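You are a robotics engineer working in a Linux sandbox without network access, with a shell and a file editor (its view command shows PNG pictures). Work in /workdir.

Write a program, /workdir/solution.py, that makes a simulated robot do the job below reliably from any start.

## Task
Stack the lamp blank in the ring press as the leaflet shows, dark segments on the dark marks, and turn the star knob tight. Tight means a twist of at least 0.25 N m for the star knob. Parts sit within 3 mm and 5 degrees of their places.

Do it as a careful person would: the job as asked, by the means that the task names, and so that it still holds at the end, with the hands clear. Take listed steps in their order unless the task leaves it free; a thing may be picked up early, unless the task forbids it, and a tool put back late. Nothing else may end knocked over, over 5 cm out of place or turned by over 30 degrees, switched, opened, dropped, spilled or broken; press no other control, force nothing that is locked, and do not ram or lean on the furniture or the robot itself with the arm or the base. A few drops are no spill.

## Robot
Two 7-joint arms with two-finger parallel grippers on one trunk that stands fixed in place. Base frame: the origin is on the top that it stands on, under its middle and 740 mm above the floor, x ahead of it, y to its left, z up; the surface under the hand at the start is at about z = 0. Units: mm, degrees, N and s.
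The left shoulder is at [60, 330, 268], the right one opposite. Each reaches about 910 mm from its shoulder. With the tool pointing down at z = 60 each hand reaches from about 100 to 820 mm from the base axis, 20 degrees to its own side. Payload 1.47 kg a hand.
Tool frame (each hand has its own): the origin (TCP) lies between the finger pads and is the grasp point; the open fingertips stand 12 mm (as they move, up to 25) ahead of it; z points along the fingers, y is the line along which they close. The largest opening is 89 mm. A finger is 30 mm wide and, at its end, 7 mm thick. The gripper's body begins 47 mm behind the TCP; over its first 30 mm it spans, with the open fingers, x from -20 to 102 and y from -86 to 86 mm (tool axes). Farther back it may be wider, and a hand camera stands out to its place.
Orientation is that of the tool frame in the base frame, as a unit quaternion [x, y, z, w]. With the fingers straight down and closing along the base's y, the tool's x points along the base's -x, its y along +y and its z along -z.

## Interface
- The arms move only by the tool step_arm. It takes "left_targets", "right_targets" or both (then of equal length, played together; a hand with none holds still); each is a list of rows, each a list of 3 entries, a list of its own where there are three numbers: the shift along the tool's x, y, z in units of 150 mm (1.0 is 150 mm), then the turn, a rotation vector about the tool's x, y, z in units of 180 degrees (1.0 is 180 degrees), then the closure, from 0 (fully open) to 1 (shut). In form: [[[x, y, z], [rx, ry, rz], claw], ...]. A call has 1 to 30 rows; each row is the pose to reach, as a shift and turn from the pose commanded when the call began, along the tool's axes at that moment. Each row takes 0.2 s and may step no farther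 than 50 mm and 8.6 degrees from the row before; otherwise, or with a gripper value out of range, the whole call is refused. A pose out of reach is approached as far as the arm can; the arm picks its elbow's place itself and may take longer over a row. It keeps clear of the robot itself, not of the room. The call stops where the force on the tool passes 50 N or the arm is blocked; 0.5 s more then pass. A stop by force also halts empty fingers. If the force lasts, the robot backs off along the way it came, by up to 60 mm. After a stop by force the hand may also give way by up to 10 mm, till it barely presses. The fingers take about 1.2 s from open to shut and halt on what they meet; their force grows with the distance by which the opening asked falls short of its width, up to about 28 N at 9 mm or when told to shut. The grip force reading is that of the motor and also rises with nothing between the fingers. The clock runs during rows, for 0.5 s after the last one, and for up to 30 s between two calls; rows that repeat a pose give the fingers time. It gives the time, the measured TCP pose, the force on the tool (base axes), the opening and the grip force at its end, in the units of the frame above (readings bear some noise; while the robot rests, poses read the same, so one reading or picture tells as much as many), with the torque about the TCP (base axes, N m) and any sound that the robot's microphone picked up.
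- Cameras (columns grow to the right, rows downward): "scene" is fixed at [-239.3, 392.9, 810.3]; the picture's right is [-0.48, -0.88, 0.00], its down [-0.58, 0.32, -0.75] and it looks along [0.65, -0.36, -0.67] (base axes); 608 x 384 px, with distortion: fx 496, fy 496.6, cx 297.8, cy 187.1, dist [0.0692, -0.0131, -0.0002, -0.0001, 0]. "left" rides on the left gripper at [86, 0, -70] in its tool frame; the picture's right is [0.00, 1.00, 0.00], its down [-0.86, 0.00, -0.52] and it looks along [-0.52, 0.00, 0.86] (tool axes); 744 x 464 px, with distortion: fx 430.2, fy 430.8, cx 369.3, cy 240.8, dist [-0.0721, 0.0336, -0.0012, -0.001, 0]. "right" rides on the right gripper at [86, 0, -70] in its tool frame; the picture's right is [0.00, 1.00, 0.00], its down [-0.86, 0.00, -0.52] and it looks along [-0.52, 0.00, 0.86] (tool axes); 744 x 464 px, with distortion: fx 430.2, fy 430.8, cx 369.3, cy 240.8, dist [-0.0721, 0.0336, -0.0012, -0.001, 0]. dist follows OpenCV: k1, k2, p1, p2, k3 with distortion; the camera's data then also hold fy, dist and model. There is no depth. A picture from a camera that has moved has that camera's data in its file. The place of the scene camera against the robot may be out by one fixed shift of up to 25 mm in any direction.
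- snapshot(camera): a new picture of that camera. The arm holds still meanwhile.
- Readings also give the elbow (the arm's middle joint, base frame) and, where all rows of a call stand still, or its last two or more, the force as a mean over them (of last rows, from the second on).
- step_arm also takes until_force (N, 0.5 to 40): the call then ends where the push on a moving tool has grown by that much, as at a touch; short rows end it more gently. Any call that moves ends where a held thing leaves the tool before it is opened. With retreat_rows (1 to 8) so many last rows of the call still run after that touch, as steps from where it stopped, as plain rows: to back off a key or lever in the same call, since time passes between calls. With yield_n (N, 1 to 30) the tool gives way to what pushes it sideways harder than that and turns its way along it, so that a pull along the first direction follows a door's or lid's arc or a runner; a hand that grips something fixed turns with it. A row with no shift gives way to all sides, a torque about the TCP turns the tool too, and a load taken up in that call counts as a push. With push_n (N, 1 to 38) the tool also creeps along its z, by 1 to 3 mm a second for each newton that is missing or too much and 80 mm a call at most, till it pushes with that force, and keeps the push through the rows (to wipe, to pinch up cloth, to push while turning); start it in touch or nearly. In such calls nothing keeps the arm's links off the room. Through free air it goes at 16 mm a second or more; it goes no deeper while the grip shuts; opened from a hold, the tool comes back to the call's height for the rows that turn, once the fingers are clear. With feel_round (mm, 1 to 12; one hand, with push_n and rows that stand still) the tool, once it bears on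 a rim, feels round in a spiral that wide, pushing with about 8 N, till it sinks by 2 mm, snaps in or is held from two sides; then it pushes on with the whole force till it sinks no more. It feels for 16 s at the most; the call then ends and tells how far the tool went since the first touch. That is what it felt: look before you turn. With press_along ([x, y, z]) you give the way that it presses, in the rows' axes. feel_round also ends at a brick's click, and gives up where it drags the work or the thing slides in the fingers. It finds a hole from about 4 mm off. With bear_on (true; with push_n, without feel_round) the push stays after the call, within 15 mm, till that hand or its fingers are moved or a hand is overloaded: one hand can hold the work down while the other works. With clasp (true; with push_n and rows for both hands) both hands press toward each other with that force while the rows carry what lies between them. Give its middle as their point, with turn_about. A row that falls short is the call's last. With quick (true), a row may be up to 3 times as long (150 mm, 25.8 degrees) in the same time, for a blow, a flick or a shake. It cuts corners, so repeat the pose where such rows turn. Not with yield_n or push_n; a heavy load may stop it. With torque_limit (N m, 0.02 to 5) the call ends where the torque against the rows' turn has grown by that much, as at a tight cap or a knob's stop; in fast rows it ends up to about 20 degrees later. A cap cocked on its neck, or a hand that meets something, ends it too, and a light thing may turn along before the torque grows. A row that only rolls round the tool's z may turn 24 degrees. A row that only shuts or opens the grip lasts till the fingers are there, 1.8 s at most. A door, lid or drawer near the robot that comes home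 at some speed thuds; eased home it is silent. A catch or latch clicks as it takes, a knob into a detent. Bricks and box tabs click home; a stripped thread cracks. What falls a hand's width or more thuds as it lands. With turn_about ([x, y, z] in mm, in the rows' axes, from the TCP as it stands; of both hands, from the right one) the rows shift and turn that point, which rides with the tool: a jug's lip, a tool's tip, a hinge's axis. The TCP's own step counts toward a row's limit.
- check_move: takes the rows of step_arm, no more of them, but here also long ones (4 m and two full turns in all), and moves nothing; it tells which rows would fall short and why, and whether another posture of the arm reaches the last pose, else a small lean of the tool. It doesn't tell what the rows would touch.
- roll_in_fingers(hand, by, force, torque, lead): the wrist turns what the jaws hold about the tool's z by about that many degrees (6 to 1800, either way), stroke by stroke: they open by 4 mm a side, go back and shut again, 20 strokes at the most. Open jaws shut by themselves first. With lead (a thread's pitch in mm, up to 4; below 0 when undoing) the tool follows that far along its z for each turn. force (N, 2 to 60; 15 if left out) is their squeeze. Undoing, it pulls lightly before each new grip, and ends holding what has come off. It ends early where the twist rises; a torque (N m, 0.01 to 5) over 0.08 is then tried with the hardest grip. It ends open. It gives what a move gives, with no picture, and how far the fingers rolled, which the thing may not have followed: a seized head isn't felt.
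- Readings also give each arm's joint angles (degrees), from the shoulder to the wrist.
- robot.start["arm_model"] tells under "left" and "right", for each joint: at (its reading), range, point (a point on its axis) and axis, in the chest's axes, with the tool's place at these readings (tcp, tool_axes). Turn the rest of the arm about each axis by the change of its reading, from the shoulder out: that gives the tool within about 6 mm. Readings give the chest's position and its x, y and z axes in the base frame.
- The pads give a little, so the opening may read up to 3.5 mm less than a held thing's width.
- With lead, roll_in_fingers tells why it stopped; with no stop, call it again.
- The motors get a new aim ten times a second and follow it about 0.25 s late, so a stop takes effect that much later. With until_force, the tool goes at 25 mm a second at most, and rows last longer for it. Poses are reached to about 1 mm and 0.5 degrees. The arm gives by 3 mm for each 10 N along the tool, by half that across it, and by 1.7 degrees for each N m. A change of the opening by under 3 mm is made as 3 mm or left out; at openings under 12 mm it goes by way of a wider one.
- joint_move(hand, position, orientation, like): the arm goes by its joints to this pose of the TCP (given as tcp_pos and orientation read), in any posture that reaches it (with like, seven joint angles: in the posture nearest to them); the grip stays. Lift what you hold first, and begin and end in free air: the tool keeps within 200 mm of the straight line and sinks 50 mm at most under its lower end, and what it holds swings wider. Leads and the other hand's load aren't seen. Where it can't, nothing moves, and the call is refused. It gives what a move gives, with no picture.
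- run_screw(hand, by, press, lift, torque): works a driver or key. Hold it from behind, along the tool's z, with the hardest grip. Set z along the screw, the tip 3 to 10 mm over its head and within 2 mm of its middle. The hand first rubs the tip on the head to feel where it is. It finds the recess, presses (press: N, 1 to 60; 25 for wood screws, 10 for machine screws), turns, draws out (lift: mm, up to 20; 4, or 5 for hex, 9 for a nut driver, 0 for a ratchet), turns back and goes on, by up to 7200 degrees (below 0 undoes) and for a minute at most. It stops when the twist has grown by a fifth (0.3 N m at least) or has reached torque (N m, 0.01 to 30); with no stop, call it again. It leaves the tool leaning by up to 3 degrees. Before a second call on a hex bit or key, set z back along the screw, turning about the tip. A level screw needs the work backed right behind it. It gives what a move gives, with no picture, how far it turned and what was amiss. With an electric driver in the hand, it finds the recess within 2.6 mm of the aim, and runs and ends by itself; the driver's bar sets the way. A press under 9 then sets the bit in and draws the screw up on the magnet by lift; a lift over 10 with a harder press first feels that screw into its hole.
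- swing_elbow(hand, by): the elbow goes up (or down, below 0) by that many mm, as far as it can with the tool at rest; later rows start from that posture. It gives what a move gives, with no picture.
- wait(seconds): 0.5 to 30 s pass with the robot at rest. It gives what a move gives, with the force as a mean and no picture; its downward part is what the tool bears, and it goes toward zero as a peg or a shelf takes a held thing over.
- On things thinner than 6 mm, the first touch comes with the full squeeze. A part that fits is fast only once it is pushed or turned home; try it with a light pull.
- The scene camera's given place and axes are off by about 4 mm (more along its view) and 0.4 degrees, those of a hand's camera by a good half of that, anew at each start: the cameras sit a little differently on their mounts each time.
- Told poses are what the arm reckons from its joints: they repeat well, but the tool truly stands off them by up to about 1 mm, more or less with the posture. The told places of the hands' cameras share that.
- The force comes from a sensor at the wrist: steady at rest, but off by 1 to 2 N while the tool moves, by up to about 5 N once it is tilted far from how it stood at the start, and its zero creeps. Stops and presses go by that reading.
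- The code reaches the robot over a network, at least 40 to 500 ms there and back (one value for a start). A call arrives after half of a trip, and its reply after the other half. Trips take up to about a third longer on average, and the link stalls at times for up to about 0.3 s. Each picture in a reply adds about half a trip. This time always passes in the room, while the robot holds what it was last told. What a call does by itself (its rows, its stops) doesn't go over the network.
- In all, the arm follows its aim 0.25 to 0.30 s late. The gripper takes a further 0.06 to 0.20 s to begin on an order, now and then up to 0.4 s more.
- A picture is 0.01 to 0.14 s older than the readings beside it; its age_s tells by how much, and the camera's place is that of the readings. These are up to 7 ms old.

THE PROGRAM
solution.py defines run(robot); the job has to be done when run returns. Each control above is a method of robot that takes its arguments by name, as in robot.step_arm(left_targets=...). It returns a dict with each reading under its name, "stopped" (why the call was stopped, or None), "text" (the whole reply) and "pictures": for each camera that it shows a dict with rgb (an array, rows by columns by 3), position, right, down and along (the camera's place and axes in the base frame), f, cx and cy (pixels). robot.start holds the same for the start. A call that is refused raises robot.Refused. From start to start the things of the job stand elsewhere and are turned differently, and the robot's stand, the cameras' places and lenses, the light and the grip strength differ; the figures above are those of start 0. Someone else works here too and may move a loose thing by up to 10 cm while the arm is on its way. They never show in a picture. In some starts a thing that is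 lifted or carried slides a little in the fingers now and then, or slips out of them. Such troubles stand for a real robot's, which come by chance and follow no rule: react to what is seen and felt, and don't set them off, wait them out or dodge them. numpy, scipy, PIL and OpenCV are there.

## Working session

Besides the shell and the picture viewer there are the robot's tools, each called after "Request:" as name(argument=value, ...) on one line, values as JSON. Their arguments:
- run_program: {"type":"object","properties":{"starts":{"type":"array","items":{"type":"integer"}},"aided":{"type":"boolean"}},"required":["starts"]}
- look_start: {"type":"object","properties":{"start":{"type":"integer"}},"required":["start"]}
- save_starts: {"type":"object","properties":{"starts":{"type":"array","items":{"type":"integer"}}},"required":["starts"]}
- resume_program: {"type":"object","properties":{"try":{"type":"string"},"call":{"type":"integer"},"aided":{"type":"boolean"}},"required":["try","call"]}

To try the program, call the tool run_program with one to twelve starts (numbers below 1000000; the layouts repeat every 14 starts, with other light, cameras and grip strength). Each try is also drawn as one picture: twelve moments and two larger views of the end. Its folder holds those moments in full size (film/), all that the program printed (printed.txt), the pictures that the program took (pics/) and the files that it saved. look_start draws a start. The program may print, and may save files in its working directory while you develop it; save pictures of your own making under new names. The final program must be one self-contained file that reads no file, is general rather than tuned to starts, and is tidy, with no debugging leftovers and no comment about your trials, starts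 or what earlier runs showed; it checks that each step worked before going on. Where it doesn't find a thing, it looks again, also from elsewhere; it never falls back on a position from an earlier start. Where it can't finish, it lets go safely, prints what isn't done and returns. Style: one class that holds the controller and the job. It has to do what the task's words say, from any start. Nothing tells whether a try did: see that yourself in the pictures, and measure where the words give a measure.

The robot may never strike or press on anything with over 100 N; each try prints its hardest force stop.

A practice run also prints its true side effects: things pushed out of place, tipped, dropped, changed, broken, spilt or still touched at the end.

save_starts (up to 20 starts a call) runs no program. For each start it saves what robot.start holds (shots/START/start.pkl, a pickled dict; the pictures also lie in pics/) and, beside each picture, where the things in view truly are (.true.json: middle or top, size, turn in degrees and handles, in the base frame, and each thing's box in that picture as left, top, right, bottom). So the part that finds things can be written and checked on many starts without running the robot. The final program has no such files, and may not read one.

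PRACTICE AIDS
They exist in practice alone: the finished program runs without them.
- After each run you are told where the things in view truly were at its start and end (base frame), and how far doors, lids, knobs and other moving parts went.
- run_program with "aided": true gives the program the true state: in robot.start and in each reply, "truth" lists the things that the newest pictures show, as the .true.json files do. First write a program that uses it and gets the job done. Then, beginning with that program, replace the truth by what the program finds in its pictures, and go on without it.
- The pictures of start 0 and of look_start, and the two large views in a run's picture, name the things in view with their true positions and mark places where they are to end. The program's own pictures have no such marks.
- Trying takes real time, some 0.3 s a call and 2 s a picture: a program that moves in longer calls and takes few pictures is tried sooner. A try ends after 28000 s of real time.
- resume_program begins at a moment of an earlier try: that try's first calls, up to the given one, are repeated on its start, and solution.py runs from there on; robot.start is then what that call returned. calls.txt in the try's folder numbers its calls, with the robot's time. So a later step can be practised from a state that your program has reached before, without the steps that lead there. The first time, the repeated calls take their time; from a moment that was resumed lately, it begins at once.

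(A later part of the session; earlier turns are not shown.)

View /workdir/pics/a.png

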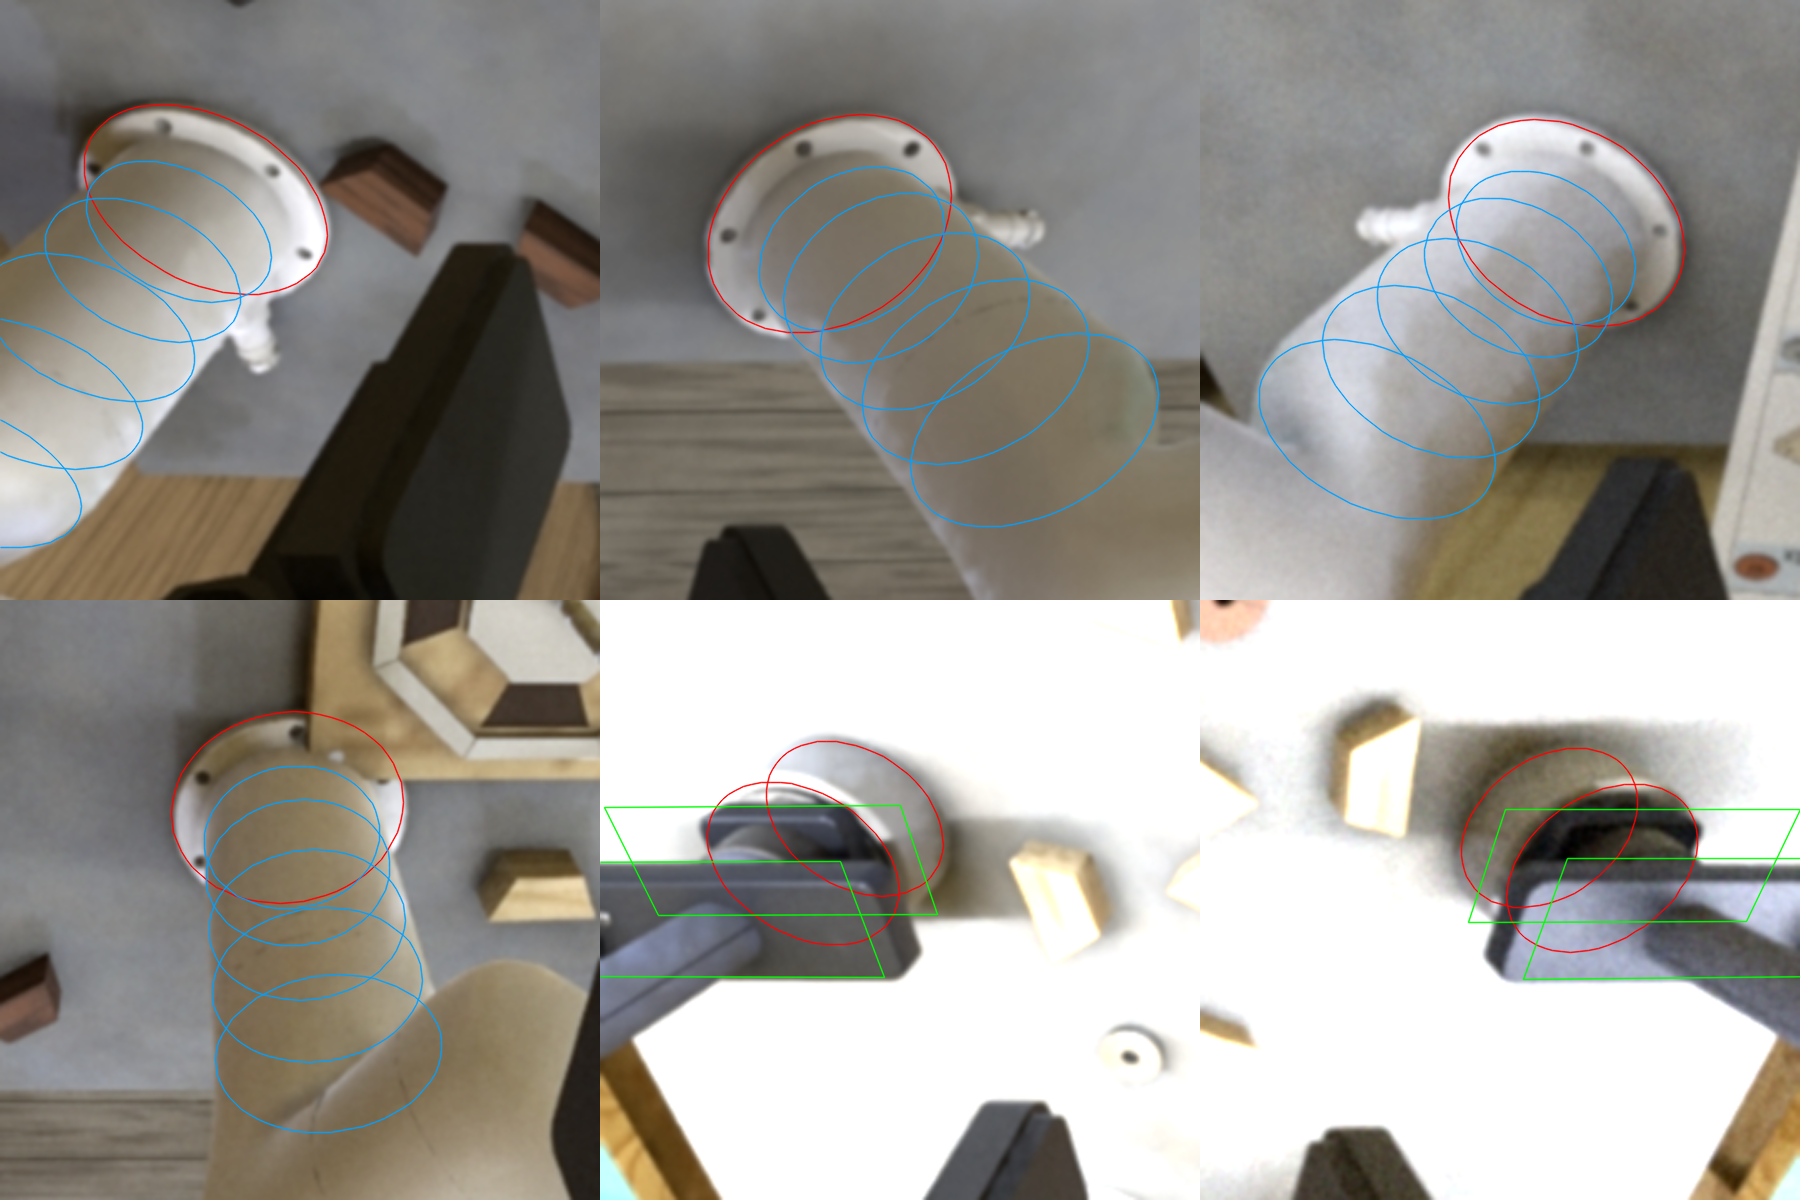

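```bash
cd /workdir && ls && wc -l src/*.py
```

```text
__pycache__
build.py
cam.py
carve.py
devlib.py
ds.py
kin.py
lamp.py
lay.py
meas.py
ov.py
pics
runs
shots
solution.py
src
start0
t1.py
t10.py
t11.py
t2.py
t3.py
t4.py
t5.py
t6.py
t7.py
t8.py
t9.py
truth.py
  285 src/a_geo.py
  120 src/b_vis.py
  145 src/c_fit.py
  236 src/d_find.py
  167 src/e_plan.py
  290 src/f_job.py
 1243 total
```

```bash
cd /workdir && cat src/a_geo.py
```

```text
"""Stacks the lamp blank in the ring press and turns the star knob tight.

Lengths are in mm, angles in degrees, forces in N; a pose is a 4 x 4 matrix in the base frame.
"""
from types import SimpleNamespace as Record

import cv2
import numpy as np
from scipy.optimize import least_squares, minimize
from scipy.spatial.transform import Rotation

# ---------------------------------------------------------------- the press and the parts

PLATE_HALF, PLATE_TOP, FENCE_TOP, ROD_RADIUS, ROD_TOP = 105.0, 18.0, 25.3, 5.0, 160.5
HUB_APOTHEM, FENCE_INNER, FENCE_OUTER, SLOT_RADIUS = 44.0, 76.0, 88.0, 60.0
TAN_OCTANT = np.tan(np.pi / 8)
HOLE_RADIUS = 5.4

# Colours are ranges of brightness (the table's is 1), of red over green and of green over blue.
DARK_WOOD, PALE_WOOD = ((0.1, 1.25), (0.065, 0.21), (0.02, 0.22)), ((0.7, 2.6), (-0.01, 0.1), (0.05, 0.26))
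KINDS = {
    'dark segment': Record(width=30.0, height=26.0, colour=DARK_WOOD),
    'pale segment': Record(width=30.0, height=26.0, colour=PALE_WOOD),
    'shoulder disc': Record(width=53.0, height=36.0, colour=((0.1, 1.4), (0.13, 0.33), (0.09, 0.36))),
    'large ring': Record(width=58.0, height=20.0, colour=PALE_WOOD),
    'middle ring': Record(width=50.0, height=20.0, colour=((0.2, 1.4), (0.21, 0.5), (0.0, 0.22))),
    'small ring': Record(width=42.0, height=20.0, colour=DARK_WOOD),
    'washer': Record(width=36.0, height=9.0, colour=((0.3, 3.0), (-0.08, 0.08), (-0.08, 0.15))),
    'star knob': Record(width=49.0, height=30.0, colour=((0.0, 0.7), (-0.06, 0.1), (-0.06, 0.14))),
}
ORDER = ['dark segment'] * 4 + ['pale segment'] * 4 + list(KINDS)[2:]
DISC_RADIUS, DISC_PLATE = 78.0, 16.0
KNOB_TIP, KNOB_VALLEY, KNOB_HUB, KNOB_NECK = 27.5, 19.0, 11.0, 15.0
CARD_WIDTH, CARD_FACE, CARD_FOOT, CARD_FOLD = 420.0, 290.0, 193.0, 60.0

# ---------------------------------------------------------------- the robot

HANDS = ('left', 'right')
SHOULDER = {'left': np.array([60.0, 330.0, 268.0]), 'right': np.array([60.0, -330.0, 268.0])}
JOINT_SIGN = {'left': np.array([-1, 1, -1, 1, -1, 1, -1.0]), 'right': np.ones(7)}
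JOINT_RANGE = np.array([[-175, 175], [-116, 118], [-175, 175], [-3, 181], [-175, 175], [-95, 178], [-175, 175.0]])
UPPER_ARM, FOREARM, HAND = np.array([52.5, 0, 293]), np.array([-77.5, 0, 342.5]), np.array([-76, 0, 246.8])
FULL_OPENING = 89.0

# Balls that cover the left arm: link, centre in the link's axes, radius. The right arm is its mirror image.
ARM_BALLS = np.array([
    (0, 0, 0, -215, 58), (0, 0, 0, -150, 55), (0, 0, 0, -80, 55), (0, 0, 0, 0, 56), (0, 0, -45, 0, 54),
    (1, 0, -82, 0, 60), (1, 0, -84, 55, 54), (1, 0, -82, 105, 54), (1, 0, -45, 105, 52), (1, 0, 0, 105, 56),
    (1, 0, 0, 165, 50), (2, -52, 0, -85, 48), (2, -42, -5, -42, 50), (2, 0, 0, 0, 50), (3, 0, 62, 0, 54),
    (3, -40, 68, 45, 46), (3, -77, 60, 92, 52), (3, -77, 0, 95, 50), (3, -77, 0, 150, 46), (4, 0, 0, -150, 46),
    (4, 0, 25, -100, 42), (4, 0, 50, -52, 38), (4, 0, 48, 0, 44), (5, 0, 0, 0, 44), (5, -40, 0, 5, 48),
    (5, -76, 0, 0, 50), (5, -76, 0, 50, 44), (5, -76, 0, 90, 42)], float)
BALL_LINK = ARM_BALLS[:, 0].astype(int)


# ---------------------------------------------------------------- geometry

def turn(axis, angle):
    """Rotation matrices about axis 0, 1 or 2 for any array of angles."""
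    angle = np.radians(angle)
    i, j = (axis + 1) % 3, (axis + 2) % 3
    out = np.zeros(np.shape(angle) + (3, 3))
    out[..., axis, axis] = 1
    out[..., i, i] = out[..., j, j] = np.cos(angle)
    out[..., j, i] = np.sin(angle)
    out[..., i, j] = -out[..., j, i]
    return out


def wrap(angle, period=360.0):
    return (angle + period / 2) % period - period / 2


def norm(vectors):
    return np.sqrt((np.asarray(vectors) ** 2).sum(-1))


def pose(place=(0, 0, 0), axes=np.eye(3)):
    out = np.eye(4)
    out[:3, :3], out[:3, 3] = axes, place
    return out


def flat_pose(x, y, yaw=0.0, z=0.0):
    return pose((x, y, z), turn(2, yaw))


def twist_pose(six):
    return pose(six[:3], Rotation.from_rotvec(six[3:], degrees=True).as_matrix())


def inverse(frame):
    return pose(-frame[:3, 3] @ frame[:3, :3], frame[:3, :3].T)


def carry(frame, points):
    return np.asarray(points, float) @ frame[:3, :3].T + frame[:3, 3]


def shifted(frame, by):
    return pose(frame[:3, 3] + by, frame[:3, :3])


def raised(frame, by):
    return shifted(frame, (0, 0, by))


def yaw_of(frame):
    return np.degrees(np.arctan2(frame[1, 0], frame[0, 0]))


def tilt_of(frame):
    return np.degrees(np.arccos(np.clip(frame[2, 2], -1, 1)))


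def apart(one, other):
    """Distance of two poses as seen from above."""
    return norm(one[:2, 3] - other[:2, 3])


def tool_axes(yaw, lean=0.0):
    """Fingers down; a positive lean tips the hand toward yaw, which brings its camera over the fingertips."""
    return turn(2, yaw) @ np.diag([-1.0, 1.0, -1.0]) @ turn(1, lean)


def circle(radius, count=24):
    angle = np.arange(count) * 2 * np.pi / count
    return np.stack([np.cos(angle), np.sin(angle)], 1) * np.reshape(radius, (-1, 1))


def oblong(half_x, half_y):
    return np.array([(-1, -1), (1, -1), (1, 1), (-1, 1.0)]) * (half_x, half_y)


def octagon(apothem):
    return circle(apothem / np.cos(np.pi / 8), 8) @ turn(2, 22.5)[:2, :2].T


def trapezium(inner, outer, inset=0.0):
    near, far = inner * TAN_OCTANT - inset, outer * TAN_OCTANT - inset
    return np.array([(inner, -near), (outer, -far), (outer, far), (inner, near)])


def at_height(outline, z):
    return np.c_[outline, np.full(len(outline), z)]


def prisms(kind):
    """A part's shape from its foot up, as (outline, bottom, top). A segment's x points away from the rod."""
    size = KINDS[kind]
    if 'segment' in kind:
        return [(trapezium(45, 75) - (SLOT_RADIUS, 0), 0, size.height)]
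    if kind == 'shoulder disc':
        return [(circle(DISC_RADIUS, 48), 0, DISC_PLATE), (circle(size.width / 2, 36), DISC_PLATE, size.height)]
    if kind == 'star knob':
        lobes = np.tile([KNOB_TIP, KNOB_TIP - 1.2, KNOB_VALLEY + 1, KNOB_VALLEY, KNOB_VALLEY + 1, KNOB_TIP - 1.2], 6)
        return [(circle(KNOB_HUB), 0, KNOB_NECK), (circle(lobes, 36), KNOB_NECK, size.height)]
    return [(circle(size.width / 2, 36), 0, size.height)]


def box_corners(low, high):
    return np.array([(x, y, z) for x in (low[0], high[0]) for y in (low[1], high[1]) for z in (low[2], high[2])], float)


# ---------------------------------------------------------------- kinematics

def link_frames(hand, joints):
    """Origins and axes of the seven links; the last is the tool frame."""
    angles = np.asarray(joints, float) * JOINT_SIGN[hand] + (0, 0, 0, 0, 0, 0, 180)
    axes = [turn(2, angles[..., 0])]
    for k in range(1, 7):
        axes.append(axes[-1] @ turn(2 - k % 2, angles[..., k]))
    shoulder = SHOULDER[hand] + 0 * angles[..., :3]
    elbow = shoulder + axes[2] @ UPPER_ARM
    wrist = elbow + axes[3] @ FOREARM
    tcp = wrist + axes[5] @ HAND
    return np.stack([shoulder, shoulder, elbow, elbow, wrist, wrist, tcp], -2), np.stack(axes, -3)


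def tool_pose(hand, joints):
    origins, axes = link_frames(hand, joints)
    return pose(origins[6], axes[6])


def postures(hand, tool, rolls=np.arange(-168, 169, 3.0), margin=6.0):
    """All sets of joint angles that reach a tool pose, for the given values of the last joint."""
    t7 = rolls * JOINT_SIGN[hand][6]
    r6 = tool[:3, :3] @ turn(2, -t7 - 180)
    back = np.einsum('nij,ni->nj', r6, SHOULDER[hand] - tool[:3, 3] + r6 @ HAND)
    upper, fore = norm(UPPER_ARM), norm(FOREARM)
    cosine = (norm(back) ** 2 - upper ** 2 - fore ** 2) / (2 * upper * fore)
    t7, r6, back, cosine = (a[np.abs(cosine) < 1] for a in (t7, r6, back, cosine))
    t4 = np.degrees(np.arccos(cosine) + np.arctan2(UPPER_ARM[0], UPPER_ARM[2]) - np.arctan2(FOREARM[0], FOREARM[2]))
    chord = -(FOREARM + turn(1, -t4) @ UPPER_ARM)
    cosine = chord[:, 2] / np.hypot(back[:, 0], back[:, 2])
    t7, r6, back, t4, chord, cosine = (np.concatenate([a[np.abs(cosine) < 1]] * 2)
                                       for a in (t7, r6, back, t4, chord, cosine))
    t6 = np.degrees(np.arccos(cosine) * np.repeat([1, -1], len(t7) // 2) - np.arctan2(back[:, 0], back[:, 2]))
    t6 = wrap(t6 - 40) + 40
    back = np.einsum('nij,nj->ni', turn(1, t6), back)
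    t5 = wrap(np.degrees(np.arctan2(0, chord[:, 0]) - np.arctan2(back[:, 1], back[:, 0])))
    r3 = r6 @ turn(1, -t6) @ turn(2, -t5) @ turn(1, -t4)
    t1 = np.degrees(np.arctan2(r3[:, 1, 2], r3[:, 0, 2]))
    t2 = np.degrees(np.arccos(np.clip(r3[:, 2, 2], -1, 1)))
    t3 = np.degrees(np.arctan2(r3[:, 2, 1], -r3[:, 2, 0]))
    joints = np.vstack([np.c_[t1, t2, t3, t4, t5, t6, t7],
                        np.c_[wrap(t1 + 180), -t2, wrap(t3 + 180), t4, t5, t6, t7]]) * JOINT_SIGN[hand]
    return joints[((joints > JOINT_RANGE[:, 0] + margin) & (joints < JOINT_RANGE[:, 1] - margin)).all(1)]


def fingertip(opening):
    """How far the fingertips stand ahead of the TCP."""
    return -30 + np.sqrt(55 ** 2 - (opening / 2 - 9) ** 2)


def finger_boxes(opening):
    """The two fingers and their linkages as boxes (low corner, high corner) in tool axes."""
    tip, inner = fingertip(opening), opening / 2
    boxes = []
    for half, near, far, back, front in ((15, 0, 7, 11, 0), (15, 0, 14, 41, 11), (9, 2, 28, 56, 38), (8, 8, 42, 68, 52),
                                         (8, 16, 51 - 0.1 * opening, 86, 66)):
        for side in (1, -1):
            low, high = sorted((side * (inner + near), side * (inner + far)))
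            boxes.append(((-half, low, tip - back), (half, high, tip - front)))
    return boxes


BODY_BOXES = [((-20, -52, -80), (27, 52, -47)), ((-56, -30, -120), (-20, 30, -80)), ((-32, -50, -150), (36, 50, -80)),
              ((72, -14, -98), (106, 14, -68)), ((36, -12, -128), (76, 12, -92))]


def arm_balls(hand, joints):
    origins, axes = link_frames(hand, joints)
    local = ARM_BALLS[:, 1:4] * (1, 1 if hand == 'left' else -1, 1)
    return origins[..., BALL_LINK, :] + np.einsum('...nij,nj->...ni', axes[..., BALL_LINK, :, :], local)


# ---------------------------------------------------------------- obstacles

def solid(frame, half, radius=0.0):
    """A box whose upright edges are rounded; with no width, a cylinder of that radius."""
    return Record(frame=frame, half=np.array(half, float), radius=radius)


def post(x, y, radius, top, bottom=0.0):
    return solid(flat_pose(x, y, z=(top + bottom) / 2), (0, 0, (top - bottom) / 2), radius)


def gap_to(body, points):
    """Signed distance of points from a solid."""
    beyond = np.abs((points - body.frame[:3, 3]) @ body.frame[:3, :3]) - body.half
    x, y, z = beyond[..., 0], beyond[..., 1], beyond[..., 2]
    side = np.hypot(np.maximum(x, 0), np.maximum(y, 0)) + np.minimum(np.maximum(x, y), 0) - body.radius
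    return np.hypot(np.maximum(side, 0), np.maximum(z, 0)) + np.minimum(np.maximum(side, z), 0)


def solid_corners(body):
    rim = np.vstack([circle(body.radius, 12) + body.half[:2] * (i, j) for i in (1, -1) for j in (1, -1)])
    return carry(body.frame, np.vstack([at_height(rim, body.half[2]), at_height(rim, -body.half[2])]))


def part_solids(kind, frame):
    if 'segment' in kind:
        return [solid(frame @ pose((0, 0, 13)), (15, 31, 13))]
    return [solid(frame @ pose((0, 0, (top + bottom) / 2)), (0, 0, (top - bottom) / 2), norm(outline).max())
            for outline, bottom, top in prisms(kind)]


def press_solids(frame):
    x, y = frame[:2, 3]
    return [solid(raised(frame, PLATE_TOP / 2), (PLATE_HALF, PLATE_HALF, PLATE_TOP / 2)),
            post(x, y, FENCE_OUTER + 7, FENCE_TOP), post(x, y, ROD_RADIUS, ROD_TOP)]


def card_solids(frame):
    """The leaflet: a foot along its -x from the fold, which is its y axis, and a face that leans over the foot."""
    face = frame @ pose((0, 0, 7), turn(1, CARD_FOLD))
    return [solid(face @ pose((-CARD_FACE / 2, 0, 0)), (CARD_FACE / 2, CARD_WIDTH / 2, 3)),
            solid(frame @ pose((-CARD_FOOT / 2, 0, 1)), (CARD_FOOT / 2, CARD_WIDTH / 2, 2))]


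TRUNK = [post(0, 0, 46, 48), solid(pose((-18, 0, 70)), (74, 31, 27)),
         solid(pose((-77.5, 0, 410), turn(1, -14.5)), (0, 0, 335), 23), solid(pose((-170, 0, 800)), (80, 80, 80))]
PEDESTALS = {hand: [post(*SHOULDER[hand][:2], 65, 14), post(*SHOULDER[hand][:2], 54, 210),
                    solid(flat_pose(*SHOULDER[hand][:2] - (70, 0), z=35), (30, 25, 25))] for hand in HANDS}
```

```bash
cd /workdir && cat src/b_vis.py src/c_fit.py
```

```text
# ---------------------------------------------------------------- pictures

def make_view(picture, hand):
    """A hand camera's picture with the camera's told pose and its lens."""
    left, _, right = np.linalg.svd(np.array([picture['right'], picture['down'], picture['along']], float).T)
    told = pose(picture['position'], left @ right)
    rgb = cv2.GaussianBlur(picture['rgb'].astype(np.float32), (0, 0), 0.7)
    return Record(hand=hand, told=told, frame=told, rgb=rgb, clear=np.ones(rgb.shape[:2], np.uint8),
                  lens=np.array([picture['f'], picture['fy']]), centre=np.array([picture['cx'], picture['cy']]),
                  dist=np.array(picture['dist'], float))


def project(view, points):
    """Pixels of points; what is behind the camera or far off its axis lands far outside the picture."""
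    local = (np.asarray(points, float) - view.frame[:3, 3]) @ view.frame[:3, :3]
    depth = np.maximum(local[..., 2], 1e-3)
    x, y = local[..., 0] / depth, local[..., 1] / depth
    squared = x * x + y * y
    k1, k2, p1, p2 = view.dist[:4]
    capped = np.minimum(squared, 1.5)
    gain = 1 + k1 * capped + k2 * capped ** 2
    bent = np.stack([x * gain + (2 * p1 * x * y + p2 * (squared + 2 * x * x)) * (squared < 1.5),
                     y * gain + (p1 * (squared + 2 * y * y) + 2 * p2 * x * y) * (squared < 1.5)], -1)
    return np.clip(bent * view.lens + view.centre, -2e4, 2e4)


def on_level(view, pixels, z):
    """Where the rays of pixels meet the level z."""
    matrix = np.array([[view.lens[0], 0, view.centre[0]], [0, view.lens[1], view.centre[1]], [0, 0, 1]])
    flat = cv2.undistortPoints(np.asarray(pixels, float).reshape(-1, 1, 2), matrix, view.dist).reshape(-1, 2)
    rays = at_height(flat, 1.0) @ view.frame[:3, :3].T
    return view.frame[:3, 3] + rays * (z - view.frame[2, 3]) / np.minimum(rays[:, 2:], -1e-3)


def sample(image, pixels):
    """Image values at pixels of shape (..., 2), zero outside."""
    grid = np.asarray(pixels, np.float32)
    grid = grid.reshape(-1, grid.shape[-2], 2)
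    return cv2.remap(image, grid[..., 0], grid[..., 1], cv2.INTER_LINEAR).reshape(np.shape(pixels)[:-1] + image.shape[2:])


def level_grid(frame, half, step, z):
    """A square of points round a flat pose; columns run along its x and rows along its y."""
    line = np.arange(-round(half / step), round(half / step) + 1) * step
    x, y = np.meshgrid(line, line)
    return carry(frame, np.stack([x, y, np.full_like(x, z - frame[2, 3])], -1))


def blank_out(view, mask, corners, rim=0):
    """Clears the outline of a convex body from a mask."""
    corners = corners[(corners - view.frame[:3, 3]) @ view.frame[:3, 2] > 10]
    if len(corners) > 2:
        hull = cv2.convexHull(project(view, corners).astype(np.int32))
        cv2.fillConvexPoly(mask, hull, 0)
        if rim:
            cv2.polylines(mask, [hull], True, 0, 2 * rim)


def mask_without(view, bodies, rim=2):
    mask = view.clear.copy()
    for body in bodies:
        for piece in split_lengthwise(body):
            blank_out(view, mask, solid_corners(piece), rim)
    return mask


def split_lengthwise(body):
    """Cuts a long solid into pieces, so that those behind a camera can be left out."""
    axis = int(np.argmax(body.half))
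    count, along = int(np.ceil(max(body.half[axis], 1) / 60)), np.eye(3)[axis]
    half = body.half * (1 - along * (1 - 1 / count))
    return [solid(body.frame @ pose(along * half * (2 * k + 1 - count)), half, body.radius) for k in range(count)]


def hide_robot(view, joints, openings):
    """Takes the arms, the grippers and the trunk out of a view's mask."""
    ball = np.vstack([at_height(circle(np.cos(a), 10), np.sin(a)) for a in np.radians([-70, -35, 0, 35, 70])])
    view.clear = mask_without(view, TRUNK + PEDESTALS['left'] + PEDESTALS['right'], 4)
    for hand in HANDS:
        own = hand == view.hand
        tool = tool_pose(hand, joints[hand])
        for centre, radius, link in zip(arm_balls(hand, joints[hand]), ARM_BALLS[:, 4], BALL_LINK):
            if not (own and link == 5):
                blank_out(view, view.clear, centre + ball * (radius + 4))
        for box in finger_boxes(openings[hand]) + ([] if own else BODY_BOXES):
            blank_out(view, view.clear, carry(tool, box_corners(*box)), 4)
    view.clear[[0, 1, -2, -1]] = view.clear[:, [0, 1, -2, -1]] = 0


def table_grey(views):
    """The commonest colour in a camera's pictures, which is the table's."""
    colours = np.log(np.vstack([view.rgb[::6, ::6][view.clear[::6, ::6] > 0] for view in views]) + 1)
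    spread = np.c_[colours[:, 0] - colours[:, 1], colours[:, 2] - colours[:, 1], colours[:, 1] / 6] / 0.03
    seeds = spread[::len(spread) // 150]
    middle = seeds[np.argmax([(norm(spread - seed) < 1).sum() for seed in seeds])]
    for _ in range(5):
        near = norm(spread - middle) < 1.5
        middle = spread[near].mean(0)
    return np.exp(colours[near].mean(0)).astype(np.float32)


def tones(rgb):
    """Brightness and warmth (red over blue) of balanced colours."""
    return rgb.mean(-1), (rgb[..., 0] - rgb[..., 2]) / (rgb[..., 0] + rgb[..., 2] + 0.08)


def ramp(values, low, high):
    return np.clip((values - low) / (high - low), 0, 1)


def mosaic(views, images, masks, points):
    """The mean of the views' images at points, and the number of views that show each."""
    total = count = 0
    for view, image, mask in zip(views, images, masks):
        pixels = project(view, points)
        seen = sample(mask, pixels).astype(np.float32)
        total, count = total + (sample(image, pixels).T * seen.T).T, count + seen
    return (total.T / np.maximum(count, 1).T).T, count


# ---------------------------------------------------------------- fitting shapes to the edges in pictures

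def edges_of(outline, z, spacing, contrast=(0, 0, 0), side=0):
    """Points along a counter-clockwise outline, as rows of place, direction, outward normal, contrast and side.

    The contrast is the colour inside less that outside, zero where it is unknown. The side tells when the edge is
    used: 1 where the wall under it faces the camera, -1 where it faces away, 0 always.
    """
    rows = []
    for start, end in zip(outline, np.roll(outline, -1, 0)):
        length = norm(end - start)
        count, (x, y) = max(1, int(length / spacing)), (end - start) / length
        rows += [(*(start + (end - start) * (k + 1) / (count + 1)), z, x, y, 0, y, -x, 0, *contrast, side)
                 for k in range(count)]
    return np.array(rows)


def carry_edges(frame, edges):
    axes = frame[:3, :3].T
    return np.c_[carry(frame, edges[:, :3]), edges[:, 3:6] @ axes, edges[:, 6:9] @ axes, edges[:, 9:]]


def press_edges():
    marks = [edges_of(trapezium(47, 73, 2) @ turn(2, 90 * k)[:2, :2].T, PLATE_TOP, 3, (-0.6, -0.6, -0.5)) for k in range(4)]
    marks = np.vstack(marks)
    marks = marks[np.abs((marks[:, :2] * marks[:, 3:5]).sum(1)) > 0.9 * norm(marks[:, :2])]
    pale = (-0.2, 0.1, 0.97)
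    return np.vstack([marks, edges_of(octagon(HUB_APOTHEM), FENCE_TOP, 4, pale, -1),
                      edges_of(octagon(FENCE_INNER)[::-1], FENCE_TOP, 6, pale, -1),
                      edges_of(octagon(FENCE_OUTER), FENCE_TOP, 6, pale, -1),
                      edges_of(oblong(PLATE_HALF, PLATE_HALF), PLATE_TOP, 8, (0.8, 0.4, -0.45), -1)])


def part_edges(kind):
    """The upper edges of a part, and the lower ones where their walls show."""
    rows = []
    for outline, bottom, top in prisms(kind)[-1:] if kind == 'star knob' else prisms(kind):
        rows += [edges_of(outline, top, 2.5), edges_of(outline, bottom, 5, side=1)]
    if 'segment' not in kind:
        rows.append(edges_of(circle(7 if kind == 'star knob' else HOLE_RADIUS, 20), KINDS[kind].height, 2.5))
    return np.vstack(rows)


def edge_offsets(view, mask, frame, edges, reach):
    """Looks for each edge point within reach pixels. Gives the points found, the change of their picture's
    place per mm of shift, and how many pixels off they were seen; also how many points were looked for."""
    points, along, outward, contrast, side = np.split(carry_edges(frame, edges), (3, 6, 9, 12), 1)
    sight = view.frame[:3, 3] - points
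    facing = (sight * outward).sum(1) / norm(sight)
    pixels = project(view, points)
    slope = np.stack([project(view, points + step) - pixels for step in np.eye(3) * 0.1], -1) / 0.1
    normal = np.einsum('nij,nj->ni', slope, along)[:, ::-1] * (1, -1)
    normal *= np.sign(np.einsum('ni,nij,nj->n', normal, slope, outward))[:, None] / (norm(normal)[:, None] + 1e-9)
    steps = np.arange(-reach - 1.5, reach + 1.51, 0.5)
    trace = pixels[:, None] + normal[:, None] * steps[:, None]
    used = (sample(mask, trace).min(1) > 0) & np.choose(side[:, 0].astype(int) + 1, [facing < 0.02, True, facing > 0.15])
    if not used.any():
        return np.zeros((0, 3)), np.zeros((0, 3)), np.zeros(0), 0
    profile, contrast = sample(view.rgb, trace[used]), contrast[used]
    drop = (profile[:, :-4] - profile[:, 4:]) / np.sqrt(profile.mean((1, 2), keepdims=True) + 0.05)
    strength = np.where(contrast.any(1)[:, None], np.einsum('nsc,nc->ns', drop, contrast), norm(drop))
    middle, steps = strength[:, 1:-1], steps[3:-3]
    peaks = (middle >= strength[:, :-2]) & (middle >= strength[:, 2:]) & (middle > 0.07)
    best = (peaks * np.sqrt(np.abs(middle)) * np.exp(-0.7 * (steps / reach) ** 2)).argmax(1)
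    rows = np.arange(len(best))
    before, peak, after = (strength[rows, best + k] for k in range(3))
    offset = steps[best] + 0.25 * (before - after) / np.minimum(before - 2 * peak + after, -1e-6)
    found = peaks[rows, best]
    return points[used][found], np.einsum('ni,nij->nj', normal, slope)[used][found], offset[found], int(used.sum())


def motion_rows(frame, points, slopes):
    """Pixels per mm and per degree of a motion of the points along and about a frame's axes."""
    return np.c_[slopes @ frame[:3, :3], np.radians(np.cross(points - frame[:3, 3], slopes)) @ frame[:3, :3]]


def robust_step(rows, offsets, so_far, spread, scale):
    """Least squares that distrusts large offsets and keeps the whole change near zero by its spread."""
    step, pull = np.zeros(len(spread)), 1 / np.asarray(spread, float) ** 2
    for softness in (3, 2, 1, 1):
        weight = 1 / (1 + ((offsets - rows @ step) / (scale * softness)) ** 2) ** 2
        step = np.linalg.solve((rows.T * weight) @ rows + np.diag(pull), (rows.T * weight) @ offsets - pull * so_far)
    return step


ON_TABLE = (8, 8, 1e-3, 1e-3, 1e-3, 15)


def fit_edges(views, masks, edges, frame, spread=ON_TABLE, reaches=(6, 4, 3, 2, 2)):
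    """Moves a shape onto its edges. Gives its pose, the share of its edge points that agree and their number."""
    change, agreeing, sought = np.zeros(6), 0, 0
    for reach in reaches:
        moved = frame @ twist_pose(change)
        found = [edge_offsets(view, mask, moved, edges, reach) for view, mask in zip(views, masks)]
        points, slopes, offsets = (np.concatenate([item[k] for item in found]) for k in range(3))
        rows = motion_rows(moved, points, slopes)
        step = robust_step(rows, offsets, change, spread, 0.5 + 0.25 * reach)
        change += step
        agreeing, sought = int((np.abs(offsets - rows @ step) < 1.2).sum()), sum(item[3] for item in found)
    return frame @ twist_pose(change), agreeing / max(sought, 1), agreeing


def fit_mounts(views, masks, press, mounts, reaches):
    """Fits the press and the two cameras' mounts to all views together; each view may be shifted a little."""
    edges = press_edges()
    spread = np.r_[ON_TABLE, np.tile([0.5, 0.5, 0.5, 0.1, 0.1, 0.1], 2), np.full(3 * len(views), 0.12)]
    change = np.r_[np.zeros(6), mounts['left'], mounts['right'], np.zeros(3 * len(views))]
    for reach in reaches:
        moved, blocks, all_offsets = press @ twist_pose(change[:6]), [], []
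        for k, (view, mask) in enumerate(zip(views, masks)):
            mount, own = slice(6, 12) if view.hand == 'left' else slice(12, 18), slice(18 + 3 * k, 21 + 3 * k)
            view.frame = view.told @ twist_pose(change[mount])
            points, slopes, offsets, _ = edge_offsets(view, mask, shifted(moved, change[own]), edges, reach)
            block = np.zeros((len(offsets), len(change)))
            block[:, :6], block[:, own] = motion_rows(moved, points, slopes), slopes
            block[:, mount] = -motion_rows(view.frame, points, slopes)
            blocks.append(block)
            all_offsets.append(offsets)
        change += robust_step(np.vstack(blocks), np.concatenate(all_offsets), change, spread, 0.5 + 0.25 * reach)
    fit_mounts.own = change[18:].reshape(-1, 3); fit_mounts.res = [(len(o), np.median(abs(o)) if len(o) else 0) for o in all_offsets]
    return press @ twist_pose(change[:6]), {'left': change[6:12], 'right': change[12:18]}


def find_press(views):
    """The press as the best match of its top in the views' common picture of that level, or None."""
    step, origin = 3.0, flat_pose(250, 0)
    points = level_grid(origin, 810, step, PLATE_TOP)
    picture, count = mosaic(views, [view.rgb for view in views], [view.clear for view in views], points)
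    picture = np.where(count[..., None] > 0, picture, 1).astype(np.float32)
    best = (0.45, None)
    for yaw in range(-45, 45, 5):
        top = np.ones((77, 77, 3), np.float32)
        wood, plastic, mark = (1.5, 1.3, 0.8), (1.45, 1.4, 1.3), (0.5, 0.42, 0.36)
        layers = [(oblong(PLATE_HALF, PLATE_HALF), 0, wood), (octagon(FENCE_OUTER), 0, plastic),
                  (octagon(FENCE_INNER), 0, wood), (octagon(HUB_APOTHEM), 0, plastic)]
        layers += [(trapezium(47, 73, 2), 90 * k, mark) for k in range(4)]
        for outline, angle, colour in layers:
            corners = outline @ turn(2, yaw + angle)[:2, :2].T / step + 38
            cv2.fillPoly(top, [np.round(corners * 16).astype(np.int32)], colour, shift=4)
        _, score, _, (column, row) = cv2.minMaxLoc(cv2.matchTemplate(picture, top, cv2.TM_CCOEFF_NORMED))
        if score > best[0]:
            best = (score, flat_pose(*points[row + 38, column + 38, :2], yaw))
    return best[1]
```

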